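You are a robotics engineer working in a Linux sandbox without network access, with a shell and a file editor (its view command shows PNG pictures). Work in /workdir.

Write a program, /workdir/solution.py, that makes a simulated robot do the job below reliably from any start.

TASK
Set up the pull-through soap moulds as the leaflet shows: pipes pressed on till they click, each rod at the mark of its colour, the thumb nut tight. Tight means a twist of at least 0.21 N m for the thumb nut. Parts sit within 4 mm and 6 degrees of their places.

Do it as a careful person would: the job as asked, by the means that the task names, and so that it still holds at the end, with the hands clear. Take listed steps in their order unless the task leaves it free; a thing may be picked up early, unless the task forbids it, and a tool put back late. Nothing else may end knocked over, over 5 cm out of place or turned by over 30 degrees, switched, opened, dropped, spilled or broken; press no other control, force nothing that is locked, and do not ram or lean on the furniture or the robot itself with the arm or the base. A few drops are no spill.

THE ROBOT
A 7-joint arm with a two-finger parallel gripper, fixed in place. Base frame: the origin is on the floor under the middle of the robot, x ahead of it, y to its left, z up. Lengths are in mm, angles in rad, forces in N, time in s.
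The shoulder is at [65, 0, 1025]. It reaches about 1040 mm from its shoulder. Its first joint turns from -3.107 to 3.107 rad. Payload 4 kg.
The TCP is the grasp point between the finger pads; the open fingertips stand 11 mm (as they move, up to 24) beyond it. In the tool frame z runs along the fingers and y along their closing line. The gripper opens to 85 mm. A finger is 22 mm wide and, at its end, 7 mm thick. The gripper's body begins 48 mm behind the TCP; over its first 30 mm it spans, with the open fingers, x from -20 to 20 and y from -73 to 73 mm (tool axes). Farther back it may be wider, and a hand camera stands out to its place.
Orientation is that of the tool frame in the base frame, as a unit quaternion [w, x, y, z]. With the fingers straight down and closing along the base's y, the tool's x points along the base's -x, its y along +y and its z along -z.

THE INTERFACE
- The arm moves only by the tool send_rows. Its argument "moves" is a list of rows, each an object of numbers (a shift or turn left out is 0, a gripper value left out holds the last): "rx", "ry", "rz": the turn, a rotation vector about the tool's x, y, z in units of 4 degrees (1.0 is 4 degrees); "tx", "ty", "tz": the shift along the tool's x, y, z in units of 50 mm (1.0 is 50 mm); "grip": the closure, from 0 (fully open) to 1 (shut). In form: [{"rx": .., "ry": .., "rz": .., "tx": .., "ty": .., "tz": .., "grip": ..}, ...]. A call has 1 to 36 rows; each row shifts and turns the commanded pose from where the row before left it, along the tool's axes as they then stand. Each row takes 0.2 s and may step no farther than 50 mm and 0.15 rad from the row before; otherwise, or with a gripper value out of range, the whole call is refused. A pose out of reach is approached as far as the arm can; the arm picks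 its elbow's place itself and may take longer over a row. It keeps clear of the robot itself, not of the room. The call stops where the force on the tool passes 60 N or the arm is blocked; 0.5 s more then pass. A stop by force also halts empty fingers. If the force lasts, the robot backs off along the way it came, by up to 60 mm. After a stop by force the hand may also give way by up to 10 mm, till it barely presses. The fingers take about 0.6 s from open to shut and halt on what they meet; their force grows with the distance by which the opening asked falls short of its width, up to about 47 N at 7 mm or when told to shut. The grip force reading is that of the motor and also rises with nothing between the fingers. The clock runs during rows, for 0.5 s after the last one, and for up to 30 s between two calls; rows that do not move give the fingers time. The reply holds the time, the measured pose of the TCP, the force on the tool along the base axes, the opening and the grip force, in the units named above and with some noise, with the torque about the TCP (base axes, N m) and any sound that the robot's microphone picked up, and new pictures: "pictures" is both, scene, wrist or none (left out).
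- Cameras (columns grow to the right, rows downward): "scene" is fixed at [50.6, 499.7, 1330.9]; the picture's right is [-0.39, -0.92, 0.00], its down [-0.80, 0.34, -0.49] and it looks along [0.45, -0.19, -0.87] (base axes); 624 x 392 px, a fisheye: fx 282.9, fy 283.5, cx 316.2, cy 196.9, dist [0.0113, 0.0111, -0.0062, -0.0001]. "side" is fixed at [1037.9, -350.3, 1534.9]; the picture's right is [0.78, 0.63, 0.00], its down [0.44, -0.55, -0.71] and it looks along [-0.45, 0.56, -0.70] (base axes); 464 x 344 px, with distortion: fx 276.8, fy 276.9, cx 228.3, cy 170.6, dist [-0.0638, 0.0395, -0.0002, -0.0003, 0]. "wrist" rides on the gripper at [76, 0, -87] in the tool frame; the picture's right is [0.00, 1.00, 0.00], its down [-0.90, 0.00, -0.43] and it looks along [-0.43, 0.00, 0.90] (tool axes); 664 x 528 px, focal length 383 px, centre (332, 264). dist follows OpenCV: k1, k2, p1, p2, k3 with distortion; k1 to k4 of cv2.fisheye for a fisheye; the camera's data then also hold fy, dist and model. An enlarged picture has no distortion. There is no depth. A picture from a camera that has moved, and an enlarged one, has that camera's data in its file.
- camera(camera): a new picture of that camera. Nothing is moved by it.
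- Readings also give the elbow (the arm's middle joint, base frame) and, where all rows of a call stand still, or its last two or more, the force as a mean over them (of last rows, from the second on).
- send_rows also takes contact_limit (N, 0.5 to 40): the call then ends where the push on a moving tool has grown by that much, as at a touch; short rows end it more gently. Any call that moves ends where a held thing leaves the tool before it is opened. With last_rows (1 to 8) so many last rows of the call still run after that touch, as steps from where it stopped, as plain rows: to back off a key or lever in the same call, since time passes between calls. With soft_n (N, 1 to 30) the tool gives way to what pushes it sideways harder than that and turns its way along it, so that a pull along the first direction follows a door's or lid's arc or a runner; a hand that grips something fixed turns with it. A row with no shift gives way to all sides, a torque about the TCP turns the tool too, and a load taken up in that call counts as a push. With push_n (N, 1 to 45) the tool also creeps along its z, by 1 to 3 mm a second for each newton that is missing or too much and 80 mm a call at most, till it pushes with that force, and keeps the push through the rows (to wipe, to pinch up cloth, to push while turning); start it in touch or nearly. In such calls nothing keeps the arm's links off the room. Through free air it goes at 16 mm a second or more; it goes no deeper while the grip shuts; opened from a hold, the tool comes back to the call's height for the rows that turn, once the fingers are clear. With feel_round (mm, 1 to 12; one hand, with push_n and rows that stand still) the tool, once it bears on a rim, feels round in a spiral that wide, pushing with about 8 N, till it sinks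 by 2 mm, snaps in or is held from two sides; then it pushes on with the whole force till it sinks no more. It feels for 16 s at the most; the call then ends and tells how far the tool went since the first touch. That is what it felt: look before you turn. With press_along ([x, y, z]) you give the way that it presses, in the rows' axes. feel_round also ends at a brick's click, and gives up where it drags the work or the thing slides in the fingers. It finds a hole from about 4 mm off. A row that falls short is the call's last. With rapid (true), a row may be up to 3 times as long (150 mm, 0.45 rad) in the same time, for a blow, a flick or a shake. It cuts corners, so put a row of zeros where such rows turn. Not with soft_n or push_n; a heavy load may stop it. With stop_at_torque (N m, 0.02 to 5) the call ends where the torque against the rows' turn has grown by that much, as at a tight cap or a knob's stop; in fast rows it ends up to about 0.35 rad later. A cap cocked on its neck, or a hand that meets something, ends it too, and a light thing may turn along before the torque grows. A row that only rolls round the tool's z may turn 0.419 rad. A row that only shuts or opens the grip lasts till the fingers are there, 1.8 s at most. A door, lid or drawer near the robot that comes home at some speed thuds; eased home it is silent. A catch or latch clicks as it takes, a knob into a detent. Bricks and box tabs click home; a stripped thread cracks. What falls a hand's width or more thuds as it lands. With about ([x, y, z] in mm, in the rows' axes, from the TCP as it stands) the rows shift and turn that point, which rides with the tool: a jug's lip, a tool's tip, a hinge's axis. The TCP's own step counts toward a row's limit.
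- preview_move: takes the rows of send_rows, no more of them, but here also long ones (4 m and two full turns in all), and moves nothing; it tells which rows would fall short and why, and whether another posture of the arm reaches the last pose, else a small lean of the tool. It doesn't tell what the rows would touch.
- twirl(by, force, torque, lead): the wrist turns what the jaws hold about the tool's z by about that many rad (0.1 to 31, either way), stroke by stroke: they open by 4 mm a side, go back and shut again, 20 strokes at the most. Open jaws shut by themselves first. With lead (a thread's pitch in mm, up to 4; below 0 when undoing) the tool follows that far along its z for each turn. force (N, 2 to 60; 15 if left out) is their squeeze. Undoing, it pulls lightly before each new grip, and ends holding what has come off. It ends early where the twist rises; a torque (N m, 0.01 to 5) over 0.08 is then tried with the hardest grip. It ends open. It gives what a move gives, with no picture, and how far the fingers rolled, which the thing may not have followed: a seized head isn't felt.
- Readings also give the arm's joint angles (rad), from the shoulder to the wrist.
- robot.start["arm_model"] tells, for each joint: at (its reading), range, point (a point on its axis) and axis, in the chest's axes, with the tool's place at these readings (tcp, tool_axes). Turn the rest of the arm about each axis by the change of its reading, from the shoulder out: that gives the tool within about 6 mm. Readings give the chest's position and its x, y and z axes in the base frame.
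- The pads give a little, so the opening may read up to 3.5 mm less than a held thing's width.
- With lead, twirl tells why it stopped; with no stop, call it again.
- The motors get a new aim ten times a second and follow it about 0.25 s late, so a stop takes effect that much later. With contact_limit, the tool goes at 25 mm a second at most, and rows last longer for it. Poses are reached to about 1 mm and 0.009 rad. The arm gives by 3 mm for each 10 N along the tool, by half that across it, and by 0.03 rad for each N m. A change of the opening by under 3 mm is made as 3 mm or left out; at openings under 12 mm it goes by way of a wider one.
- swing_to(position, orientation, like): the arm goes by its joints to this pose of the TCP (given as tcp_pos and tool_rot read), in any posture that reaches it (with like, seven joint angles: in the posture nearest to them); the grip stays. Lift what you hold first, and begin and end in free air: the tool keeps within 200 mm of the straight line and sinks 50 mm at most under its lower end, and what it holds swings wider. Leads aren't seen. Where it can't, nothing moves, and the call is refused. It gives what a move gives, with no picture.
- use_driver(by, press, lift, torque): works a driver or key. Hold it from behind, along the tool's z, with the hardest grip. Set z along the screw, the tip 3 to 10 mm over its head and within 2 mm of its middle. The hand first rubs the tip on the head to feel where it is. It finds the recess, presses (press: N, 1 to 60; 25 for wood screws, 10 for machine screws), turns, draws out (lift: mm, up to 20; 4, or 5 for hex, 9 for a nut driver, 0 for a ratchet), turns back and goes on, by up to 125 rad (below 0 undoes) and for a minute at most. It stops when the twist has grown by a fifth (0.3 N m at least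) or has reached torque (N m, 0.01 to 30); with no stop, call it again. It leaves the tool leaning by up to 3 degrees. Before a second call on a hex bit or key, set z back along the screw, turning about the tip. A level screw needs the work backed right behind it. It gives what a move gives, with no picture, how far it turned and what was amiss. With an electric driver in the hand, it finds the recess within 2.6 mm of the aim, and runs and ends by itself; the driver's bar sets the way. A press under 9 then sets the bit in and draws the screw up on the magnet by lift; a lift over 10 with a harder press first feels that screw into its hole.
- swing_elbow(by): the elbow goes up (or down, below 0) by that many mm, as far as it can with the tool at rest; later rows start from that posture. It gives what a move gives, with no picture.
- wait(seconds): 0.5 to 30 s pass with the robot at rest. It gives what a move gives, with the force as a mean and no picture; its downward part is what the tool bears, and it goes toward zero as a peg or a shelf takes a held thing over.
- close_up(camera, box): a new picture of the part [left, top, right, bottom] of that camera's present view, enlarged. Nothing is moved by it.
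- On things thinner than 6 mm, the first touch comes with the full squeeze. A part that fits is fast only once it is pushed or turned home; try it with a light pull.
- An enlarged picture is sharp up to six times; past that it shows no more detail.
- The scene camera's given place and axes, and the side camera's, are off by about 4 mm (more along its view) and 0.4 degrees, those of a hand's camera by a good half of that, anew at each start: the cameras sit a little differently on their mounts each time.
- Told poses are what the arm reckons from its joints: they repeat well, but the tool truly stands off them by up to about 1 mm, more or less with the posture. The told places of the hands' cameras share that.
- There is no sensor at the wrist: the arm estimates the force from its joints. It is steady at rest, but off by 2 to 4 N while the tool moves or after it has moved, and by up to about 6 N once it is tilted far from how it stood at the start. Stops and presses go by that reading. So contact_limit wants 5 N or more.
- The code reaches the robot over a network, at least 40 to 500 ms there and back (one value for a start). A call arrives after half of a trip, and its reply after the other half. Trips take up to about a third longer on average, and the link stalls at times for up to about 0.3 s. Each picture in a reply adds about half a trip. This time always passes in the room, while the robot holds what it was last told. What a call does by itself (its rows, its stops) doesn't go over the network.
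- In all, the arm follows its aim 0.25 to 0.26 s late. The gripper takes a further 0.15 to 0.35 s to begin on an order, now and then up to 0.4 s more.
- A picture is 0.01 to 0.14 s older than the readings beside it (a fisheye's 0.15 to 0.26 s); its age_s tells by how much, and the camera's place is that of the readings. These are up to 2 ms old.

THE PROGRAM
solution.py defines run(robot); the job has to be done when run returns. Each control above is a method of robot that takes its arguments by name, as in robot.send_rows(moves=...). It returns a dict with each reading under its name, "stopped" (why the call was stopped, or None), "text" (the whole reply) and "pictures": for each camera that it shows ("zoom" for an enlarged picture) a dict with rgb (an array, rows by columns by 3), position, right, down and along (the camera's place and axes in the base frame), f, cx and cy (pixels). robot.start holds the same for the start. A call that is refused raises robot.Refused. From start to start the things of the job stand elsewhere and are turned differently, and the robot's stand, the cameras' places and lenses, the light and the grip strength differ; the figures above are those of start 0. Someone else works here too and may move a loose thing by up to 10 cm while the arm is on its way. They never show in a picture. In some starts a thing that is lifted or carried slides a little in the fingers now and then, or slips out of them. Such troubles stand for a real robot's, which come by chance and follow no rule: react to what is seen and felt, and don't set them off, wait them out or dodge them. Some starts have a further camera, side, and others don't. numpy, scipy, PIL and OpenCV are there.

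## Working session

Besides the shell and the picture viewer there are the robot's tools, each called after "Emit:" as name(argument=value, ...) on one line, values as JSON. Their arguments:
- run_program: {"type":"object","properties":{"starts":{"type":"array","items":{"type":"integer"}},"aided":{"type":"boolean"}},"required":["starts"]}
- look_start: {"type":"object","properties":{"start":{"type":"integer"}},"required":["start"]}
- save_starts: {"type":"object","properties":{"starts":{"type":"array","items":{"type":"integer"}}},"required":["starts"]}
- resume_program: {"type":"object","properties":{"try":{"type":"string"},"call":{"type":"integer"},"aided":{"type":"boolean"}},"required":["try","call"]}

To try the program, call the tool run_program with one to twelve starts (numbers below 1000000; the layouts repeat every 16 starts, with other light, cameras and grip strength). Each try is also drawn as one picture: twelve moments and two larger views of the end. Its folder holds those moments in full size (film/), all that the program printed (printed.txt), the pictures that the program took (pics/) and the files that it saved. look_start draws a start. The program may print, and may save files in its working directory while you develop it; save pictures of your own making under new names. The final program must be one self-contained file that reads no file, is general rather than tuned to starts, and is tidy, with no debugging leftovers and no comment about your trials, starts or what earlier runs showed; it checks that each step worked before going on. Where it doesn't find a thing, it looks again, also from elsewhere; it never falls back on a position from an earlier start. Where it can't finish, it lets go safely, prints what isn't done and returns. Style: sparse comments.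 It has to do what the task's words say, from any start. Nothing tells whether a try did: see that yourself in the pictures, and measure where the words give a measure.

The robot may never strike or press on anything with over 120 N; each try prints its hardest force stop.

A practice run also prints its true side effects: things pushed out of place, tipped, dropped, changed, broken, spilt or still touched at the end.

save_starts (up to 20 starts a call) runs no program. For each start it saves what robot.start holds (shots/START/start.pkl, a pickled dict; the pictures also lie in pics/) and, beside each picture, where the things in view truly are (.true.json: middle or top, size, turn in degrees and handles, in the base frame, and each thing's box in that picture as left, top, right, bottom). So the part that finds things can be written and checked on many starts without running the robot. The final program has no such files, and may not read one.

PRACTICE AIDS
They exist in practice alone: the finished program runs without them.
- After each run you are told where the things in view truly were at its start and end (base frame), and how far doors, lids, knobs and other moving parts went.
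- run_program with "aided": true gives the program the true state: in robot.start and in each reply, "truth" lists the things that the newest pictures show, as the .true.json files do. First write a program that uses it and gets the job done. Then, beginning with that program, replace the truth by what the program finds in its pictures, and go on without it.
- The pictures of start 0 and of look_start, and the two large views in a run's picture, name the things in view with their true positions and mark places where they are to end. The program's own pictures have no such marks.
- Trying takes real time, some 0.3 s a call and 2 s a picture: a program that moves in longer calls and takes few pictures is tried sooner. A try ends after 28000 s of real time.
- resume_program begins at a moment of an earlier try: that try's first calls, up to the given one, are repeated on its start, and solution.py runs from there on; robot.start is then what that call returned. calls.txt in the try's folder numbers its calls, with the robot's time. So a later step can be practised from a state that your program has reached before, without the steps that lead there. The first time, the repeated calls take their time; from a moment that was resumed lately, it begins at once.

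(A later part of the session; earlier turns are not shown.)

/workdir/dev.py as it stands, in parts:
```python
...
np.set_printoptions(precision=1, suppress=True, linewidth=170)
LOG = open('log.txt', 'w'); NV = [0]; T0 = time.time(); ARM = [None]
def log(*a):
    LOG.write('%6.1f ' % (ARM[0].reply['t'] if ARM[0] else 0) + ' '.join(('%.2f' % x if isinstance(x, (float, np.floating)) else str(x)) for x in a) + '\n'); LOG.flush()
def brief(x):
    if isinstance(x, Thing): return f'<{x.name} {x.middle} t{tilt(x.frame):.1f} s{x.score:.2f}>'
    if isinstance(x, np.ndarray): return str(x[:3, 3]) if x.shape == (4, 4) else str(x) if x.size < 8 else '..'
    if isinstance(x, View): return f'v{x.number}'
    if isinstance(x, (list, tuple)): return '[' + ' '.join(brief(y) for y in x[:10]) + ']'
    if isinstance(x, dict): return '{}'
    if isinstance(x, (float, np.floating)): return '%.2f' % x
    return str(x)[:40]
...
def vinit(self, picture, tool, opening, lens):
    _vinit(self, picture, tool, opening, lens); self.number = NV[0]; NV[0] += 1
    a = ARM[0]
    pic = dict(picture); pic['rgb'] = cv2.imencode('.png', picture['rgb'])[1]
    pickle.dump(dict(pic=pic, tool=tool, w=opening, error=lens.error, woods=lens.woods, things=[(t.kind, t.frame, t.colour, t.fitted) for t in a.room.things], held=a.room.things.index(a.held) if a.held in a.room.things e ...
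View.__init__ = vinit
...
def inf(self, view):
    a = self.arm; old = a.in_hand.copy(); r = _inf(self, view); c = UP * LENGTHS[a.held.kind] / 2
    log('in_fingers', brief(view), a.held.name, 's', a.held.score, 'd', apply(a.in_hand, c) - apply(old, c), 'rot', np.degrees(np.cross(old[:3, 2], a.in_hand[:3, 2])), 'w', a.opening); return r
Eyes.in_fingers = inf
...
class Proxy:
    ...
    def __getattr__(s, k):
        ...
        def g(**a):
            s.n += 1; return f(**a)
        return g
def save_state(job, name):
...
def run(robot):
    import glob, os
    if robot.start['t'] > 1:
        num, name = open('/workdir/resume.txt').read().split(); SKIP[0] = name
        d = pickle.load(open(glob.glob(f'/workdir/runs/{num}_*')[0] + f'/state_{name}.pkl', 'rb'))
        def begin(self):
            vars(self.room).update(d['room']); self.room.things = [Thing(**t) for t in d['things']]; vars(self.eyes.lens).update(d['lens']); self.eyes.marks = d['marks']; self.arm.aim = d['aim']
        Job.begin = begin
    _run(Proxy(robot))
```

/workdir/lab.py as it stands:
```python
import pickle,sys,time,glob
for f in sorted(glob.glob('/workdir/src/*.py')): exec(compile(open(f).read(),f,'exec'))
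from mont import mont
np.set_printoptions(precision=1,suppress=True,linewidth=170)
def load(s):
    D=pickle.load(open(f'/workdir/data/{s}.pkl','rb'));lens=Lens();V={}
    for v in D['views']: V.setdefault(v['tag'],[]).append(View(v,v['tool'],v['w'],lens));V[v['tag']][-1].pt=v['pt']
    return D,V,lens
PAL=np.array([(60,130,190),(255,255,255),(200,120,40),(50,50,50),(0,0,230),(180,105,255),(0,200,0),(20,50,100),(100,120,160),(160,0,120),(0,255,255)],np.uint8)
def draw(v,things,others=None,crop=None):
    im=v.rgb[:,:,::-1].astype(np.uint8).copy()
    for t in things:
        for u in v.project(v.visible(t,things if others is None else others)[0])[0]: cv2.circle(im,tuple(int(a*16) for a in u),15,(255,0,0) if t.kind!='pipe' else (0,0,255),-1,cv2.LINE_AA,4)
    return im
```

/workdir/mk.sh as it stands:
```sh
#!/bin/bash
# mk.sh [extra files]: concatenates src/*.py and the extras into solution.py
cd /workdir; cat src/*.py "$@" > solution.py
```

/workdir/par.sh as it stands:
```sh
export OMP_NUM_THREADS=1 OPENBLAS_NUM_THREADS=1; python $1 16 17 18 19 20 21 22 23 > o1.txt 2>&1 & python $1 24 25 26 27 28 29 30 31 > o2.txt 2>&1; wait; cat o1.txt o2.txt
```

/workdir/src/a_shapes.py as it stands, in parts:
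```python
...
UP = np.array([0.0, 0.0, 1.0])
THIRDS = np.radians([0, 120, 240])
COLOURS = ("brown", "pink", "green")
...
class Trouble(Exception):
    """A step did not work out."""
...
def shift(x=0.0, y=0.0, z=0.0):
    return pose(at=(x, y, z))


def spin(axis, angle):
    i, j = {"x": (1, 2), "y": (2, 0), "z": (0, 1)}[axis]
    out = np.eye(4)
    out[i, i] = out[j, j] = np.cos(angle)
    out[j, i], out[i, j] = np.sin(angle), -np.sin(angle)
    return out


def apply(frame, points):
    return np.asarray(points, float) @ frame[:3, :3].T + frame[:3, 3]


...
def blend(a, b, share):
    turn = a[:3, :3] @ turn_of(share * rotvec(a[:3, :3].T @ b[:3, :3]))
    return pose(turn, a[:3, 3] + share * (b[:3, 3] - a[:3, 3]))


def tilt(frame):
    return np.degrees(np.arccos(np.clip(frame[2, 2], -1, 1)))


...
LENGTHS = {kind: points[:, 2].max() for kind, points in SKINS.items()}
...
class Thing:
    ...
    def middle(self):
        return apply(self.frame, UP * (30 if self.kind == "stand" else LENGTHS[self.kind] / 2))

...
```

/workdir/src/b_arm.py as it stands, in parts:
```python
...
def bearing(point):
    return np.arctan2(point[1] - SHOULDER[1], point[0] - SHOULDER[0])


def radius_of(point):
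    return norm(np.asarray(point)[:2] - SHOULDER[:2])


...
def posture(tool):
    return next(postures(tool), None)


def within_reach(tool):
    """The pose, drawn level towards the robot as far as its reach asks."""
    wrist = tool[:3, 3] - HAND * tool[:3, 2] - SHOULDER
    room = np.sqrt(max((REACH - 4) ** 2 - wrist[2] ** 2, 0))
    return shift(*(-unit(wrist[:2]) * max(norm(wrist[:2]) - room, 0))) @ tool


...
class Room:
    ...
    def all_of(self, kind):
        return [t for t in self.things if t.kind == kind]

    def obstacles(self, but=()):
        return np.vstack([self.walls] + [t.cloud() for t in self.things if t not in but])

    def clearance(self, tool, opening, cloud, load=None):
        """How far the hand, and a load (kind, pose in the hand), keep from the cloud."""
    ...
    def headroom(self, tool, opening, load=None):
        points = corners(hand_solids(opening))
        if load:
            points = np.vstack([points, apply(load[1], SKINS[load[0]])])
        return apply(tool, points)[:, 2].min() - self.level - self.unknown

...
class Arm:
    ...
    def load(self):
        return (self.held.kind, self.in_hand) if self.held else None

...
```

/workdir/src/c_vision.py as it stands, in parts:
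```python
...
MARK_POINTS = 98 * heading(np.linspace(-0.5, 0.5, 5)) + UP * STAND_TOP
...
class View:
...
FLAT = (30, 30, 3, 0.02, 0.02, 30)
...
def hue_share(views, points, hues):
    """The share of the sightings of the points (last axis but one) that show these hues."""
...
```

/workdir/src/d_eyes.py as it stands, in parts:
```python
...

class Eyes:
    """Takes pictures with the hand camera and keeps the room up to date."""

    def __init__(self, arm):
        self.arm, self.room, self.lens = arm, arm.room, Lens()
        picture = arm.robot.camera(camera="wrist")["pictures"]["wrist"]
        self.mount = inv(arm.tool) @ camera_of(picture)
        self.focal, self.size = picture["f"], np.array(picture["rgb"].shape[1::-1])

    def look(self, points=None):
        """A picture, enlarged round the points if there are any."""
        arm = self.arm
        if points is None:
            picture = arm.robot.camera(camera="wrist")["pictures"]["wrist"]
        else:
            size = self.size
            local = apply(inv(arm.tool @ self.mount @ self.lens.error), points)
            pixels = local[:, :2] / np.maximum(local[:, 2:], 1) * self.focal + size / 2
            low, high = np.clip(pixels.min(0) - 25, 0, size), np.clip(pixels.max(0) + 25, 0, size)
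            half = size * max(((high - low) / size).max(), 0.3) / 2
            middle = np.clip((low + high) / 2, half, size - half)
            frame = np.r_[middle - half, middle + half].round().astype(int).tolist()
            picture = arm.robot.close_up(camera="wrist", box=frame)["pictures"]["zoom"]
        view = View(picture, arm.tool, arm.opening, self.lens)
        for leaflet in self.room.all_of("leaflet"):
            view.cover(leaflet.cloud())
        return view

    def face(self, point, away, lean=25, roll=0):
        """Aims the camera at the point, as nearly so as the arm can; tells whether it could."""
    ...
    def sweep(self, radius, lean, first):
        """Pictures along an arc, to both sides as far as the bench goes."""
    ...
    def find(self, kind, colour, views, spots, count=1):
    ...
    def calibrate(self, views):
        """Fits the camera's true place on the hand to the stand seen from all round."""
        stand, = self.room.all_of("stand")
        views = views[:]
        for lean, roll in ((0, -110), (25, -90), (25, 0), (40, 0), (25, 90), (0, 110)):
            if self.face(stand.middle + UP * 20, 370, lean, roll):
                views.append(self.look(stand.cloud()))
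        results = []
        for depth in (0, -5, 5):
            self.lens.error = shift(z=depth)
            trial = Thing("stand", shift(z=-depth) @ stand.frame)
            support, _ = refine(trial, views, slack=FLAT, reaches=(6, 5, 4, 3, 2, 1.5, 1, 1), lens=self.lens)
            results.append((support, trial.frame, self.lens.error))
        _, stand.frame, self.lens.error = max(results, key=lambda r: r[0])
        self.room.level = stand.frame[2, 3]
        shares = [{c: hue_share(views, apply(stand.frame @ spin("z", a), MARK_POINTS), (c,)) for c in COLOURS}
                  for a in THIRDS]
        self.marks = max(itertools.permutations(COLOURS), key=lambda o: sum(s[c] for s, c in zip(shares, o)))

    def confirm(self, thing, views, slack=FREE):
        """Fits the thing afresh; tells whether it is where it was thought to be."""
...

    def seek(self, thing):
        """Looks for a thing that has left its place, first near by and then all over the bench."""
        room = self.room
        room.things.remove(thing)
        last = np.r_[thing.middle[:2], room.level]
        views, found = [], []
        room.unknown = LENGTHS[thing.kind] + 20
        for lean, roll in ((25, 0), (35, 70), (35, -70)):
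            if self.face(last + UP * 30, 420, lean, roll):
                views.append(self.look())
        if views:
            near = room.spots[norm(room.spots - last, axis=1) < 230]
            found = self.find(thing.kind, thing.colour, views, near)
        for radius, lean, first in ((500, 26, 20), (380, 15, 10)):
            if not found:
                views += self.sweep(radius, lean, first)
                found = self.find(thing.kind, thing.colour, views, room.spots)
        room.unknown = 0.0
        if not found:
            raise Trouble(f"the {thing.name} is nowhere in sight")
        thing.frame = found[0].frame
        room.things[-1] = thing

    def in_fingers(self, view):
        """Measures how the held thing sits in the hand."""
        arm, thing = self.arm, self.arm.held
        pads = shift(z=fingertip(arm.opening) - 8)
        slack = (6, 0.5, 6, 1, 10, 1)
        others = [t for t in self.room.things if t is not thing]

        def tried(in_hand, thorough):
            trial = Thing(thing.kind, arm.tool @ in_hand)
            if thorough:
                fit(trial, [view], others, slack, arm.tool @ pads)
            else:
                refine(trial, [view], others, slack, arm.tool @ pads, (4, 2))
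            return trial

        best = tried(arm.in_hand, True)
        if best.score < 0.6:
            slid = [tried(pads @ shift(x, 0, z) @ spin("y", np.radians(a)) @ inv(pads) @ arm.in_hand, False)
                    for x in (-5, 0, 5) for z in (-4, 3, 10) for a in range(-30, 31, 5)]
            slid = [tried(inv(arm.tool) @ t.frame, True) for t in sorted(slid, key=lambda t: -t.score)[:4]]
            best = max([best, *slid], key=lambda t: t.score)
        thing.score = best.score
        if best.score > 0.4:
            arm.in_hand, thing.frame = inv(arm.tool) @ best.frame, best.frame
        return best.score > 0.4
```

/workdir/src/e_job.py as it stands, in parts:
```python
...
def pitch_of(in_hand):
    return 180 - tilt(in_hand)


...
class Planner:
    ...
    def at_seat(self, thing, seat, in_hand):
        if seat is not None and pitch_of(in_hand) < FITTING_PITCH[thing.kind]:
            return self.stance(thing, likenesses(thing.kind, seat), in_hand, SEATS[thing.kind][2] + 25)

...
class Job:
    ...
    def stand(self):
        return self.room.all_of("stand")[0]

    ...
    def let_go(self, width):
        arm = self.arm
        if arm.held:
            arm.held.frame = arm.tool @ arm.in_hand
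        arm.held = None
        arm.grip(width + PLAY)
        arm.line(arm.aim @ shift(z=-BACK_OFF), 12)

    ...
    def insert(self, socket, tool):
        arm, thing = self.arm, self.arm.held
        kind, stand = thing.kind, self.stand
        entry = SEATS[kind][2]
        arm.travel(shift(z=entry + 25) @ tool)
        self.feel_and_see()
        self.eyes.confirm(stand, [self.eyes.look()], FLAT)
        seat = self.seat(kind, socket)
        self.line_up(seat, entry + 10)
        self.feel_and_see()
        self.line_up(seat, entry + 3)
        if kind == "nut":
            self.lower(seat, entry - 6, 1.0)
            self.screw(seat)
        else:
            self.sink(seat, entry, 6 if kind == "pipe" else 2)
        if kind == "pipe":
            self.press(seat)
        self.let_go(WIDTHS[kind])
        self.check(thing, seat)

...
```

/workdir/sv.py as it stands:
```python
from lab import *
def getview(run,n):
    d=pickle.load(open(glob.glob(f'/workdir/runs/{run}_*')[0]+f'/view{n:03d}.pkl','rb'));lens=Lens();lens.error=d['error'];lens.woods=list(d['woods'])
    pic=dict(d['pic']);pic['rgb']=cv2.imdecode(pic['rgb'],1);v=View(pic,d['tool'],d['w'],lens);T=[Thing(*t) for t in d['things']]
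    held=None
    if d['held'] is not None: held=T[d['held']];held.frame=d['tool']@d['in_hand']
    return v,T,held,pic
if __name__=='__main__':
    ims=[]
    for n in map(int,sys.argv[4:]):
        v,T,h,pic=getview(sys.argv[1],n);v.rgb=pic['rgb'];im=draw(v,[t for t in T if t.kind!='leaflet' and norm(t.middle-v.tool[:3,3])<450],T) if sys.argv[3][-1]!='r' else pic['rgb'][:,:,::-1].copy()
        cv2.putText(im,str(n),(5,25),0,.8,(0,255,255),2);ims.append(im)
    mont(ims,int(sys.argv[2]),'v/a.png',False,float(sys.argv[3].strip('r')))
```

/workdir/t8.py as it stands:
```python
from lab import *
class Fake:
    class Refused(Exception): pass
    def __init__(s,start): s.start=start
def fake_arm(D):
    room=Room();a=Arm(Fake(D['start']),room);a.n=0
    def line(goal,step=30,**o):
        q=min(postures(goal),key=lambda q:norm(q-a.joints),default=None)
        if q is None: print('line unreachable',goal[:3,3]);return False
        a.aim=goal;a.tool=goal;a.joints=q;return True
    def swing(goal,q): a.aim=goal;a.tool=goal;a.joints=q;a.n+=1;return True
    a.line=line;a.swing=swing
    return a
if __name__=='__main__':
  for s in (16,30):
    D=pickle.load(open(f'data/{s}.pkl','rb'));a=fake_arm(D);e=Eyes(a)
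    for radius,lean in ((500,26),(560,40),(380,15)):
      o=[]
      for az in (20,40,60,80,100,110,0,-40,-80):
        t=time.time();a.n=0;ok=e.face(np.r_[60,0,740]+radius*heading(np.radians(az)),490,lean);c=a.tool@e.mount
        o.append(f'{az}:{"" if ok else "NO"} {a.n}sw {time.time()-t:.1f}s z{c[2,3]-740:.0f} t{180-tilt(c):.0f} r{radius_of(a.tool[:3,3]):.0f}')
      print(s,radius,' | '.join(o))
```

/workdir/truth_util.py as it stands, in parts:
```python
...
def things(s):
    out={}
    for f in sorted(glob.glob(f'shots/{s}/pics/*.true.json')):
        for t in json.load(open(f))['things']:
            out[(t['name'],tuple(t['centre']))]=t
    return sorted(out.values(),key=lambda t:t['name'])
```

```bash
cd /workdir; python - <<'E'
import re
p='src/d_eyes.py';s=open(p).read()
s=s.replace('''        view = View(picture, arm.tool, arm.opening, self.lens)
''','''        if arm.held:
            arm.held.frame = arm.tool @ arm.in_hand
        view = View(picture, arm.tool, arm.opening, self.lens)
''')
s=s.replace('''        shares = [{c: hue_share(views, apply(stand.frame @ spin("z", a), MARK_POINTS), (c,)) for c in COLOURS}
                  for a in THIRDS]
        self.marks = max(itertools.permutations(COLOURS), key=lambda o: sum(s[c] for s, c in zip(shares, o)))
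''','''        self.marks = max(itertools.permutations(COLOURS), key=lambda marks: marks_match(stand.frame, marks, views))
''')
s=s.replace('''class Eyes:
''','''def marks_match(frame, marks, views):
    return sum(hue_share(views, apply(frame @ spin("z", a), MARK_POINTS), (c,)) for a, c in zip(THIRDS, marks))


class Eyes:
''')
old=s[s.index('    def seek(self'):s.index('    def in_fingers')]
new='''    def seek(self, thing):
        """Looks for a thing that has left its place, first near by and then all over the bench."""
        room = self.room
        riders = [t for t in room.things if t.fitted and thing.kind == "stand"]
        for gone in [thing, *riders]:
            room.things.remove(gone)
        last = np.r_[thing.middle[:2], room.level]
        views, found = [], []
        room.unknown = LENGTHS[thing.kind] + 20
        for lean, roll in ((25, 0), (35, 70), (35, -70)):
            if self.face(last + UP * 30, 440, lean, roll):
                views.append(self.look())
        if views:
            near = room.spots[norm(room.spots - last, axis=1) < 230]
            found = self.find(thing.kind, thing.colour, views, near)
        for radius, lean, first in ((500, 26, 20), (380, 15, 10)):
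            if not found:
                views += self.sweep(radius, lean, first)
                found = self.find(thing.kind, thing.colour, views, room.spots)
        room.unknown = 0.0
        if not found:
            raise Trouble(f"the {thing.name} is nowhere in sight")
        frame = found[0].frame
        if thing.kind == "stand":
            frame = max((frame @ spin("z", a) for a in THIRDS), key=lambda f: marks_match(f, self.marks, views))
        for rider in riders:
            rider.frame = frame @ inv(thing.frame) @ rider.frame
        thing.frame = frame
        room.things[-1:] = [thing, *riders]
        print(f"found the {thing.name} again")

'''
s=s.replace(old,new)
open(p,'w').write(s)
p='src/e_job.py';s=open(p).read()
s=s.replace('''        self.eyes.confirm(stand, [self.eyes.look()], FLAT)
''','''        if not self.eyes.confirm(stand, [self.eyes.look()], FLAT):
            self.eyes.seek(stand)
            raise Trouble("the stand had moved")
''')
open(p,'w').write(s)
p='dev.py';s=open(p).read()
s=s.replace('''    pickle.dump(dict(pic=pic, tool=tool''','''    pickle.dump(dict(truth=TRUTH[0], pic=pic, tool=tool''')
s=s.replace('''            s.n += 1; return f(**a)
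''','''            s.n += 1; r = f(**a)
            if r.get('truth'): TRUTH[0] = r['truth']
            return r
''')
s=s.replace("LOG = open(","TRUTH = [None]; LOG = open(")
s=s.replace('''def brief(x):
    if isinstance(x, Thing): return f'<{x.name} {x.middle} t{tilt(x.frame):.1f} s{x.score:.2f}>'
''','''def true_of(x):
    T = TRUTH[0]
    if not T: return ''
    T = T['things'] if isinstance(T, dict) else T
    c = apply(x.frame, UP * LENGTHS[x.kind] / 2)
    T = [t for t in T if x.kind in t['name'] and x.colour in t['name'] and (x.kind != 'pipe' or t['name'] == 'clear pipe')]
    if not T: return ''
    t = min(T, key=lambda t: norm(c - t['centre']))
    return f" err{c - t['centre']} T{t['tilt']}"
def brief(x):
    if isinstance(x, Thing): return f'<{x.name} {x.middle} t{tilt(x.frame):.1f} s{x.score:.2f}{true_of(x)}>'
''')
s=s.replace("log('in_fingers', brief(view), a.held.name, 's', a.held.score,","log('in_fingers', brief(view), brief(a.held),")
open(p,'w').write(s)
E
sh mk.sh dev.py; python -c "import solution"; rm -f log.txt
```

```text
(no output)
```

Emit:
run_program(starts=[26,28], aided=true)

```text
start 26: the program crashed; ended at 169 s after 79 calls; force stops 0; side effects: column bung1 is still touched; picture: runs/016_start26/film.png
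truly, at the start (base frame, mm): column stand middle [445.0, 360.0, 832.0], turned -140.0 degrees; pipe bung middle [306.0, 210.0, 755.0], turned 38.0 degrees; pipe bung middle [-29.0, 587.0, 755.0], turned 150.0 degrees; pipe bung middle [15.0, 666.0, 755.0], turned -30.0 degrees; pink pull rod middle [769.0, 285.0, 814.0], turned 34.0 degrees; green pull rod middle [585.0, 240.0, 822.0], turned 170.0 degrees; brown pull rod middle [742.0, 118.0, 822.0], turned -130.0 degrees; three-armed yoke middle [552.0, 83.0, 764.0], turned -43.0 degrees; clear pipe middle [180.0, 389.0, 773.0], turned 16.0 degrees; clear pipe middle [121.0, 581.0, 808.0], turned -45.0 degrees; clear pipe middle [202.0, 570.0, 775.0], turned -140.0 degrees; thumb nut middle [690.0, 5.0, 750.0], turned 65.0 degrees; pipe board middle [156.0, 545.0, 744.0], turned -45.0 degrees
truly, at the end (base frame, mm): column stand middle [445.0, 360.0, 832.0], turned -140.0 degrees; pipe bung middle [465.0, 414.0, 775.0], turned 23.0 degrees; pipe bung middle [279.0, 424.0, 785.0], turned 105.0 degrees; pipe bung middle [15.0, 666.0, 755.0], turned -30.0 degrees; pink pull rod middle [769.0, 285.0, 814.0], turned 34.0 degrees; green pull rod middle [585.0, 240.0, 822.0], turned 170.0 degrees; brown pull rod middle [742.0, 118.0, 822.0], turned -130.0 degrees; three-armed yoke middle [552.0, 83.0, 764.0], turned -43.0 degrees; clear pipe middle [180.0, 389.0, 773.0], turned 16.0 degrees; clear pipe middle [121.0, 581.0, 808.0], turned -45.0 degrees; clear pipe middle [202.0, 570.0, 775.0], turned -140.0 degrees; thumb nut middle [690.0, 5.0, 750.0], turned 65.0 degrees; pipe board middle [156.0, 545.0, 744.0], turned -45.0 degrees; pull-through mould leaflet middle [597.0, 615.0, 873.0], turned -60.0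 degrees
the bung is not seated
found no way for the arm
found no way for the arm
found no way for the arm
found no way for the arm
found no way for the arm
found no way for the arm
Traceback (most recent call last):
  File "solution.py", line 1469, in run
    _run(Proxy(robot))
    ~~~~^^^^^^^^^^^^^^
  File "solution.py", line 1377, in run
    Job(robot).do()
    ~~~~~~~~~~~~~^^
  File "solution.py", line 1373, in do
    self.fit_part(kind, socket)
    ~~~~~~~~~~~~~^^^^^^^^^^^^^^
  File "solution.py", line 1458, in fp
    SKIP[0] = None; save_state(self, f'{kind}{socket}'); return _fp(self, kind, socket)
                                                                ~~~^^^^^^^^^^^^^^^^^^^^
  File "solution.py", line 1360, in fit_part
    raise Trouble(f"the {kind} could not be fitted")
<run_path>.Trouble: the bung could not be fitted

start 28: the program crashed; ended at 594 s after 311 calls; force stops 0; side effects: none; picture: runs/016_start28/film.png
truly, at the start (base frame, mm): column stand middle [505.0, 320.0, 832.0], turned -153.0 degrees; pipe bung middle [374.0, 139.0, 755.0], turned -94.0 degrees; pipe bung middle [263.0, 286.0, 755.0], turned -155.0 degrees; pipe bung middle [430.0, 543.0, 755.0], turned 91.0 degrees; pink pull rod middle [712.0, 132.0, 822.0], turned -42.0 degrees; green pull rod middle [639.0, 172.0, 822.0], turned -174.0 degrees; brown pull rod middle [796.0, 93.0, 822.0], turned 143.0 degrees; three-armed yoke middle [607.0, 38.0, 764.0], turned -42.0 degrees; clear pipe middle [28.0, 556.0, 768.0], turned -36.0 degrees; clear pipe middle [192.0, 510.0, 808.0], turned -45.0 degrees; clear pipe middle [291.0, 573.0, 776.0], turned -68.0 degrees; thumb nut middle [768.0, -26.0, 750.0], turned 138.0 degrees; pull rod board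 middle [645.0, 58.0, 749.0], turned -42.0 degrees
truly, at the end (base frame, mm): column stand middle [505.0, 320.0, 832.0], turned -153.0 degrees; pipe bung middle [537.0, 369.0, 773.0], turned 6.0 degrees; pipe bung middle [448.0, 323.0, 774.0], turned -88.0 degrees; pipe bung middle [532.0, 268.0, 775.0], turned 12.0 degrees; pink pull rod middle [712.0, 132.0, 822.0], turned -42.0 degrees; green pull rod middle [639.0, 172.0, 822.0], turned -174.0 degrees; brown pull rod middle [796.0, 93.0, 822.0], turned 143.0 degrees; three-armed yoke middle [607.0, 38.0, 764.0], turned -42.0 degrees; clear pipe middle [28.0, 556.0, 768.0], turned -36.0 degrees; clear pipe middle [537.0, 369.0, 836.0], turned -83.0 degrees; clear pipe middle [291.0, 573.0, 776.0], turned -68.0 degrees; thumb nut middle [768.0, -26.0, 750.0], turned 138.0 degrees; pull-through mould leaflet middle [697.0, 519.0, 873.0], turned -43.0 degrees; pipe board middle [227.0, 474.0, 744.0], turned -45.0 degrees; pull rod board middle [645.0, 58.0, 749.0], turned -42.0 degrees
the pipe is not seated
the pipe is not seated
the pipe is not seated
the pipe is not seated
the pipe is not seated
the pipe is not seated
the pipe is not seated
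the pipe is not seated
Traceback (most recent call last):
  File "solution.py", line 1469, in run
    _run(Proxy(robot))
    ~~~~^^^^^^^^^^^^^^
  File "solution.py", line 1377, in run
    Job(robot).do()
    ~~~~~~~~~~~~~^^
  File "solution.py", line 1373, in do
    self.fit_part(kind, socket)
    ~~~~~~~~~~~~~^^^^^^^^^^^^^^
  File "solution.py", line 1458, in fp
    SKIP[0] = None; save_state(self, f'{kind}{socket}'); return _fp(self, kind, socket)
                                                                ~~~^^^^^^^^^^^^^^^^^^^^
  File "solution.py", line 1360, in fit_part
    raise Trouble(f"the {kind} could not be fitted")
<run_path>.Trouble: the pipe could not be fitted
```

```bash
cd /workdir; cat > lg.sh <<'E'
#!/bin/bash
# lg.sh run[_startN] from to [pattern to leave out]
f=$(ls -d runs/$1* | head -1)/log.txt
awk -v a=$2 -v b=$3 '$1>=a && $1<=b' $f | grep -v -E "${4:-XXXX}" | cut -c1-200
E
sed -i "s#runs/{run}_\*#runs/{run}*#" sv.py; sed -i "s#runs/{num}_\*#runs/{num}*#" dev.py; ./lg.sh 016_start26 60 175; echo; ./lg.sh 016_start28 190 330
```

```text
  60.7 calibrated [-0.4 -1.8 -1.1] [-0.06, 0.06, 0.21] level 741.24 ('green', 'brown', 'pink')
  60.7 find [yoke  [v0 v1 v2 v3 v4 v5 v6] .. 1] -> [<yoke [539.2  69.3 765.3] t0.3 s0.76 err[-12.8 -13.7   1.3] T0>]
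  60.7 find [bung  [v0 v1 v2 v3 v4 v5 v6] .. 3] -> [<bung [ 16.2 665.5 759.4] t1.4 s0.77 err[ 1.2 -0.5  4.4] T0> <bung [-27.2 587.  759.6] t1.3 s0.74 err[ 1.8 -0.   4.6] T0> <bung [306.5 210.4 756.3] 
  60.7 find [rod brown [v0 v1 v2 v3 v4 v5 v6] .. 1] -> [<brown rod [742.3 118.2 823.9] t0.1 s0.77 err[0.3 0.2 1.9] T0>]
  60.7 find [rod pink [v0 v1 v2 v3 v4 v5 v6] .. 1] -> [<pink rod [769.7 285.7 816. ] t0.1 s0.81 err[0.7 0.7 2. ] T0>]
  60.7 find [rod green [v0 v1 v2 v3 v4 v5 v6] .. 1] -> [<green rod [586.  239.8 823.7] t0.0 s0.81 err[ 1.  -0.2  1.7] T0>]
  60.7 find [nut  [v0 v1 v2 v3 v4 v5 v6] .. 1] -> [<nut [690.4   5.  750.9] t1.8 s0.84 err[0.4 0.  0.9] T0>]
  60.7 find [pipe  [v0 v1 v2 v3 v4 v5 v6] .. 3] -> [<pipe [180.9 389.6 774.5] t95.6 s0.77 err[0.9 0.6 1.5] T95> <pipe [202.9 570.2 777.8] t90.3 s0.65 err[0.9 0.2 2.8] T90> <pipe [121.8 580.8 810.5] t0
  60.7 == state bung0 call 28
  97.7 confirm [<bung [307.2 211.  757.5] t1.3 s0.79 err[1.2 1.  2.5] T0> [v13]] -> True
 106.2 in_fingers v14 <bung [307.  211.2 786.8] t0.5 s0.73 err[1.  0.2 1.8] T0> d [-0.1 -0.1  0.8] rot [-0.   0.9 -0. ] w 56.20
 106.2 pick [<bung [307.  211.2 786.8] t0.5 s0.73 err[1.  0.2 1.8] T0> [465.9 414.1 759.2]] -> None
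 113.7 in_fingers v15 <bung [465.8 414.2 805.3] t0.2 s0.74 err[0.8 0.2 1.3] T1> d [-0.2 -0.3  0.4] rot [ 0.1 -0.3 -0. ] w 56.20
 113.7 confirm [<stand [445.5 359.8 772.6] t0.0 s0.77 err[ 0.5 -0.2  2.1] T0> [v16] [30 30 3 0.02 0.02 30]] -> True
 115.9    stage 16 [-0.   0.1 -0.8] [-0.1 -0.2  0. ]
 115.9 in_fingers v17 <bung [465.7 414.2 790.8] t0.1 s0.72 err[0.7 0.2 1.8] T1> d [0.1 0.1 0. ] rot [-0.1  0.1  0. ] w 56.20
 117.4    stage 9 [-0.4  0.3 -0.1] [-0.2  0.   0. ]
 120.2 lower [[465.6 414.2 760.6] -2 1.00] -> 0.60
 123.4 confirm [<bung [467.2 415.3 778.6] t2.6 s0.72 err[2.2 1.3 3.6] T0> [v18]] -> True
 123.4 !! check [<bung [467.2 415.3 778.6] t2.6 s0.72 err[2.2 1.3 3.6] T0> [465.6 414.2 760.6]] Trouble('the bung is not seated')
 130.3 confirm [<bung [-28.1 587.2 755.4] t9.8 s0.60 err[0.9 0.2 0.4] T0> [v19]] -> True
 139.1 in_fingers v20 <bung [-27.9 588.1 786.7] t0.5 s0.78 err[0.1 1.1 1.7] T0> d [ 1.4  0.1 -0.9] rot [-2.1 -9.9  0. ] w 55.80
 139.1 pick [<bung [-27.9 588.1 786.7] t0.5 s0.78 err[0.1 1.1 1.7] T0> [465.6 414.2 760.6]] -> None
 145.7 in_fingers v21 <bung [280.3 423.1 786.3] t0.6 s0.74 err[0.3 1.1 2.3] T1> d [-0.7  0.1 -0.1] rot [-0.3 -0.  -0.1] w 55.80
 147.8    stage 12 [-0.2 -0.4 -0.5] [ 0.1  0.  -0. ]
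 148.7    stage 6 [-0.3 -0.4 -0.3] [ 0.1  0.  -0. ]
 151.4    reply stopped in row 10: touch {} tcp [278.9 421.1 771. ] F [-1.5 -0.4 -0.9] w 55.80 
 151.4 lower [[280.  424.  741.2] -4 1.00] -> 0.42
 154.6 confirm [<bung [279.9 424.6 756.9] t0.7 s0.83 err[0.9 0.6 1.9] T0> [v22]] -> True
 154.6 set_down [] -> None
 158.3 confirm [<bung [280.2 425.5 757.8] t0.9 s0.79 err[1.2 1.5 2.8] T0> [v23]] -> True
 168.5 in_fingers v24 <bung [279.3 425.3 786.9] t0.6 s0.77 err[0.3 1.3 1.9] T0> d [-0.7 -0.1  1.1] rot [ 0.   0.2 -0. ] w 55.80
 168.5 pick [<bung [279.3 425.3 786.9] t0.6 s0.77 err[0.3 1.3 1.9] T0> [465.6 414.2 760.6]] -> None

 194.2 in_fingers v27 <bung [530.7 268.2 806.1] t0.0 s0.72 err[-0.3  0.2  1.1] T1> d [-0.2  0.6 -0.2] rot [-0.2  0.   0. ] w 55.70
 194.2 confirm [<stand [504.1 319.9 771.8] t0.0 s0.72 err[-0.9 -0.1  1.3] T0> [v28] [30 30 3 0.02 0.02 30]] -> True
 196.9    stage 16 [ 0.  -0.1 -0.3] [-0.  -0.1  0. ]
 196.9 in_fingers v29 <bung [531.3 268.7 790.1] t0.1 s0.73 err[-0.7  0.7  1.1] T1> d [ 0.3 -0.4  0.4] rot [ 0.   0.2 -0. ] w 55.70
 198.7    stage 9 [ 0.2 -0.1 -0.3] [ 0.   0.2 -0. ]
 201.5 lower [[530.8 268.4 759.8] -2 1.00] -> 0.92
 205.2 confirm [<bung [532.5 268.6 777.4] t2.3 s0.69 err[0.5 0.6 2.4] T1> [v30]] -> True
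 205.2 check [<bung [532.5 268.6 777.4] t2.3 s0.69 err[0.5 0.6 2.4] T1> [530.8 268.4 759.8]] -> None
 205.2 == state pipe0 call 95
 212.9 confirm [<pipe [191.  510.7 809.9] t0.3 s0.74 err[-1.   0.7  1.9] T0> [v31]] -> True
 221.9 in_fingers v32 <pipe [191.  510.8 840.1] t0.0 s0.76 err[-1.   0.8  1.1] T0> d [ 0.1 -0.2  0.1] rot [-0.2  0.   0. ] w 55.20
 221.9 pick [<pipe [191.  510.8 840.1] t0.0 s0.76 err[-1.   0.8  1.1] T0> [535.4 368.8 777.8]] -> None
 227.5 in_fingers v33 <pipe [535.8 367.9 874.3] t0.2 s0.80 err[0.8 0.9 1.3] T0> d [-0.3  0.7  0.1] rot [-0.2  0.2 -0. ] w 55.20
 227.5 confirm [<stand [504.4 319.3 771.1] t0.0 s0.67 err[-0.6 -0.7  0.6] T0> [v34] [30 30 3 0.02 0.02 30]] -> True
 230.3    stage 22 [-0.1 -0.6 -0.7] [ 0.2  0.2 -0. ]
 230.3 in_fingers v35 <pipe [535.3 368.5 858.8] t0.2 s0.80 err[0.3 1.5 1.8] T0> d [ 0.4 -0.7 -0.4] rot [ 0.1  0.1 -0. ] w 55.20
 232.0    stage 15 [ 0.4 -0.7  0.5] [ 0.1  0.2 -0. ]
 235.0 lower [[535.6 368.2 777.1] 4 1.00] -> 3.43
 236.4    reply stopped in row 2: touch {} tcp [536.3 368.4 890.8] F [1.3 0.7 0.8] w 55.20 
 236.4 lower [[535.6 368.2 777.1] -3 4.00] -> 1.82
 239.2 pressed 20 1.52 [-1.1 -1.2 18.7]
 242.1 pressed 28 1.62 [-2.5 -2.5 27. ]
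 244.9    reply  {'heard': 'snap'} tcp [537.3 369.7 889.5] F [-5.4 -5.2 35. ] w 55.20 
 244.9 pressed 36 0.53 [-5.4 -5.2 35. ]
 249.1 confirm [<pipe [538.5 370.5 838.8] t1.3 s0.75 err[1.5 1.5 2.8] T0> [v36]] -> True
 249.1 !! check [<pipe [538.5 370.5 838.8] t1.3 s0.75 err[1.5 1.5 2.8] T0> [535.6 368.2 777.1]] Trouble('the pipe is not seated')
 251.9 confirm [<pipe [538.5 370.2 838.5] t1.3 s0.77 err[1.5 1.2 2.5] T0> [v37]] -> True
 261.7 in_fingers v38 <pipe [537.4 369.8 867.6] t0.3 s0.69 err[0.4 1.8 1.6] T1> d [-0.8 -0.   1.4] rot [ 0.2 -1.1  0. ] w 55.70
 261.7 pick [<pipe [537.4 369.8 867.6] t0.3 s0.69 err[0.4 1.8 1.6] T1> [535.6 368.2 777.1]] -> None
 265.4 in_fingers v39 <pipe [535.1 368.7 873.5] t0.3 s0.67 err[1.1 1.7 0.5] T1> d [-0.3 -0.2  0.4] rot [0.1 0.2 0. ] w 55.70
 265.4 confirm [<stand [504.3 319.6 771.3] t0.0 s0.70 err[-0.7 -0.4  0.8] T0> [v40] [30 30 3 0.02 0.02 30]] -> True
 268.0    stage 22 [ 0.3  1.  -0.6] [-0.3  0.1  0. ]
 268.0 in_fingers v41 <pipe [535.7 369.3 859.1] t0.4 s0.66 err[0.7 1.3 1.1] T1> d [ 0.1 -0.2 -0.3] rot [-0.1  0.1 -0. ] w 55.70
 269.7    stage 15 [-0.2 -0.9 -0.2] [ 0.3  0.1 -0. ]
 272.5 lower [[535.5 368.4 777.3] 4 1.00] -> 7.08
 280.8    reply stopped in row 2: it sank and bears again, or is held from two sides; the commanded pose is now the measured one {'the tool went since the first touch': [-1.0, 1.6, -7.0]} tcp [535.  3
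 280.8 felt 0.11 [ 0.9 -1.6 -0.1] t: 280.8 | tcp_pos: [535.0, 370.6, 891.0] | tool_rot: [-0.002, 0.935, 0.354, 0.021] | wrist_force: [0.9, -1.6, -0.1] | mean force: [1.97, 0.12, 6.14] | wrist_torque: 
 283.7 pressed 20 0.15 [-1.3 -4.8 19.4]
 286.5 pressed 28 -0.05 [-3.2 -6.4 26.3]
 289.4 pressed 36 -0.04 [-5.2 -7.7 34.6]
 292.2 pressed 45 0.21 [-6.3 -8.6 43.8]
 295.1 pressed 45 0.12 [-6.  -8.3 43.6]
 299.8 confirm [<pipe [537.9 370.9 838.1] t1.5 s0.78 err[0.9 1.9 2.1] T0> [v42]] -> True
 299.8 !! check [<pipe [537.9 370.9 838.1] t1.5 s0.78 err[0.9 1.9 2.1] T0> [535.5 368.4 777.3]] Trouble('the pipe is not seated')
 303.0 confirm [<pipe [538.1 370.8 838.6] t1.4 s0.78 err[1.1 1.8 2.6] T0> [v43]] -> True
 312.4 in_fingers v44 <pipe [537.4 370.2 868.5] t1.0 s0.66 err[1.4 2.2 1.5] T0> d [-0.4 -0.1  0.5] rot [ 0.4 -0.4 -0. ] w 55.70
 312.4 pick [<pipe [537.4 370.2 868.5] t1.0 s0.66 err[1.4 2.2 1.5] T0> [535.5 368.4 777.3]] -> None
 316.1 in_fingers v45 <pipe [534.9 368.5 874.1] t0.4 s0.69 err[0.9 1.5 2.1] T1> d [-0.7 -0.4 -0.1] rot [ 0.1 -0.4 -0. ] w 55.70
 316.1 confirm [<stand [504.2 319.8 771.4] t0.0 s0.69 err[-0.8 -0.2  0.9] T0> [v46] [30 30 3 0.02 0.02 30]] -> True
 318.7    stage 22 [-0.2 -0.3 -0.4] [ 0.2  0.1 -0. ]
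 318.7 in_fingers v47 <pipe [535.4 368.6 858.6] t0.2 s0.68 err[0.4 1.6 1.6] T1> d [0.3 0.1 0.4] rot [0.  0.2 0. ] w 55.70
 320.4    stage 15 [ 0.5  0.1 -0. ] [ 0.   0.2 -0. ]
 323.2 lower [[535.4 368.7 777.4] 4 1.00] -> 4.98
 324.6    reply stopped in row 2: touch {} tcp [535.5 369.2 890.7] F [1.7 0.6 0.3] w 55.20 
 324.6 lower [[535.4 368.7 777.4] -3 4.00] -> 0.27
 327.4 pressed 20 -0.03 [-1.7 -2.5 19.3]
```

```bash
cd /workdir; cat > t10.py <<'E'
from sv import *
from t8 import *
def world(run,n,state):
    v,T,h,pic=getview(run,n);d=pickle.load(open(glob.glob(f'runs/{run}*')[0]+f'/state_{state}.pkl','rb'))
    D=pickle.load(open('data/16.pkl','rb'));a=fake_arm(D);vars(a.room).update(d['room']);a.room.things=T;a.tool=v.tool;a.aim=v.tool;a.opening=v.opening;a.held=h
    if h: a.in_hand=inv(v.tool)@h.frame
    a.joints=posture(v.tool);return a,v
if __name__=='__main__':
    a,v=world('016_start26',24,'bung0');P=Planner(a.room);st=a.room.all_of('stand')[0]
    x=P.at_seat(a.held,st.frame@shift(58,0,18),a.in_hand);goal=shift(z=31)@x[1];print(a.joints,posture(goal))
    room=a.room;cloud=room.obstacles([a.held])
    for height in (0,60,120,180,215,290):
        lift,above=(within_reach(shift(z=max(height-room.headroom(t,a.opening,a.load),0))@t) for t in (a.aim,goal))
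        print(height,posture(lift),posture(above),[room.clearance(t,a.opening,cloud,a.load) for t in (lift,above)],[round(room.clearance(blend(goal,above,s),a.opening,cloud,a.load)) for s in np.linspace(0,1,6)])
E
python t10.py; grep 'joint angles' runs/016_start26/replies.txt | tail -2
```

```text
joint angles: [1.093, 0.759, 0.003, 1.716, -0.002, 0.681, -0.01]
joint angles: [1.093, 0.703, 0.0, 1.7, 0.002, 0.752, -0.014]Traceback (most recent call last):
  File "/workdir/t10.py", line 10, in <module>
    x=P.at_seat(a.held,st.frame@shift(58,0,18),a.in_hand);goal=shift(z=31)@x[1];print(a.joints,posture(goal))
                                                                           ~^^^
TypeError: 'NoneType' object is not subscriptable
```

```bash
cd /workdir; cat > t11.py <<'E'
from t10 import *
a,v=world('016_start26',24,'bung0');P=Planner(a.room);st=a.room.all_of('stand')[0]
print(pitch_of(a.in_hand),[(t.name,t.middle,t.fitted) for t in a.room.things if t.kind=='bung'])
E
python t11.py
```

```text
8.537736562175269e-07 [('bung', array([ 16.2, 665.5, 759.4]), False), ('bung', array([279.8, 425.9, 788.1]), False), ('bung', array([467.2, 415.3, 778.6]), False)]
```

```bash
cd /workdir; cat > t11.py <<'E'
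from t8 import *
for s in range(16,32):
    T,_=pickle.load(open(f'data/found{s}.pkl','rb'));T=[Thing(*t) for t in T];o=[]
    for t in T:
        if t.kind in('leaflet',): continue
        if tilt(t.frame)>8 and (t.kind!='pipe' or tilt(t.frame)<170):
            a=t.frame[:3,2];o.append(f'{t.name} r{radius_of(t.middle):.0f} t{tilt(t.frame):.0f} a{(np.degrees(np.arctan2(a[1],a[0])-bearing(t.middle))+180)%360-180:.0f} z{t.middle[2]-741:.0f}')
        elif radius_of(t.middle)>720 or t.kind=='stand': o.append(f'{t.name} R{radius_of(t.middle):.0f}')
    print(s,' | '.join(o))
E
python t11.py; sh par.sh t9.py
```

```text
16 stand R611 | brown rod r803 t97 a-47 z11 | pipe r685 t90 a-98 z37 | pipe r500 t91 a-7 z37
17 stand R438 | green rod r384 t85 a98 z28 | nut r454 t32 a-46 z11 | pipe r723 t90 a-55 z28 | pipe r555 t86 a-83 z31
18 stand R491 | pink rod r675 t97 a23 z14 | pipe r610 t90 a-41 z36 | pipe r485 t90 a-111 z36
19 stand R572 | bung r690 t11 a-39 z21 | bung R847 | pipe r486 t90 a-130 z36
20 stand R438 | green rod r444 t86 a111 z28 | pipe r550 t90 a-122 z36 | pipe r410 t90 a-148 z36
21 stand R583 | green rod r622 t86 a89 z30 | brown rod r779 t97 a-51 z15 | pipe r470 t89 a-18 z27 | pipe R727
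22 stand R578 | bung R729 | bung R760 | pipe r569 t90 a-148 z37 | pipe r849 t90 a-98 z27
23 stand R488 | brown rod r754 t97 a-40 z14 | pipe r677 t90 a-28 z36 | pipe r448 t90 a-93 z35
24 stand R480 | nut r608 t43 a-36 z12 | pipe r526 t91 a-70 z35 | pipe r474 t84 a-119 z33
25 stand R465 | green rod r497 t86 a101 z29 | brown rod r725 t96 a-41 z15 | pipe r539 t90 a-118 z36 | pipe r417 t90 a-146 z28 | pipe r473 t90 a-111 z35
26 stand R527 | pink rod R765 | pipe r408 t95 a-122 z34 | pipe r588 t90 a-126 z36
27 stand R511 | pink rod R782 | green rod r524 t85 a95 z28 | brown rod r739 t97 a-48 z15 | pipe r689 t94 a-13 z32 | pipe r462 t89 a-52 z34
28 stand R547 | brown rod R742 | pipe r618 t91 a-48 z35 | pipe r557 t91 a-39 z27
29 stand R394 | bung r368 t9 a-118 z18 | pipe r689 t90 a-72 z27 | pipe r386 t91 a-127 z35
30 stand R422 | bung r194 t9 a-140 z19 | brown rod r771 t96 a-32 z14 | pipe r512 t89 a-74 z36 | pipe r360 t90 a-10 z35
31 stand R473 | bung r467 t11 a-110 z20 | bung r307 t12 a-127 z21 | pipe r403 t90 a34 z36 | pipe r564 t89 a21 z34
Traceback (most recent call last):
  File "/workdir/t9.py", line 3, in <module>
    D,V,lens=load(s);a=fake_arm(D);e=Eyes(a);room=a.room;T,lens.error=pickle.load(open(f'data/found{s}.pkl','rb'));room.things=[Thing(*t) for t in T]
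                                     ~~~~^^^
  File "/workdir/src/d_eyes.py", line 18, in __init__
    picture = arm.robot.camera(camera="wrist")["pictures"]["wrist"]
              ^^^^^^^^^^^^^^^^
AttributeError: 'Fake' object has no attribute 'camera'
Traceback (most recent call last):
  File "/workdir/t9.py", line 3, in <module>
    D,V,lens=load(s);a=fake_arm(D);e=Eyes(a);room=a.room;T,lens.error=pickle.load(open(f'data/found{s}.pkl','rb'));room.things=[Thing(*t) for t in T]
                                     ~~~~^^^
  File "/workdir/src/d_eyes.py", line 18, in __init__
    picture = arm.robot.camera(camera="wrist")["pictures"]["wrist"]
              ^^^^^^^^^^^^^^^^
AttributeError: 'Fake' object has no attribute 'camera'
```

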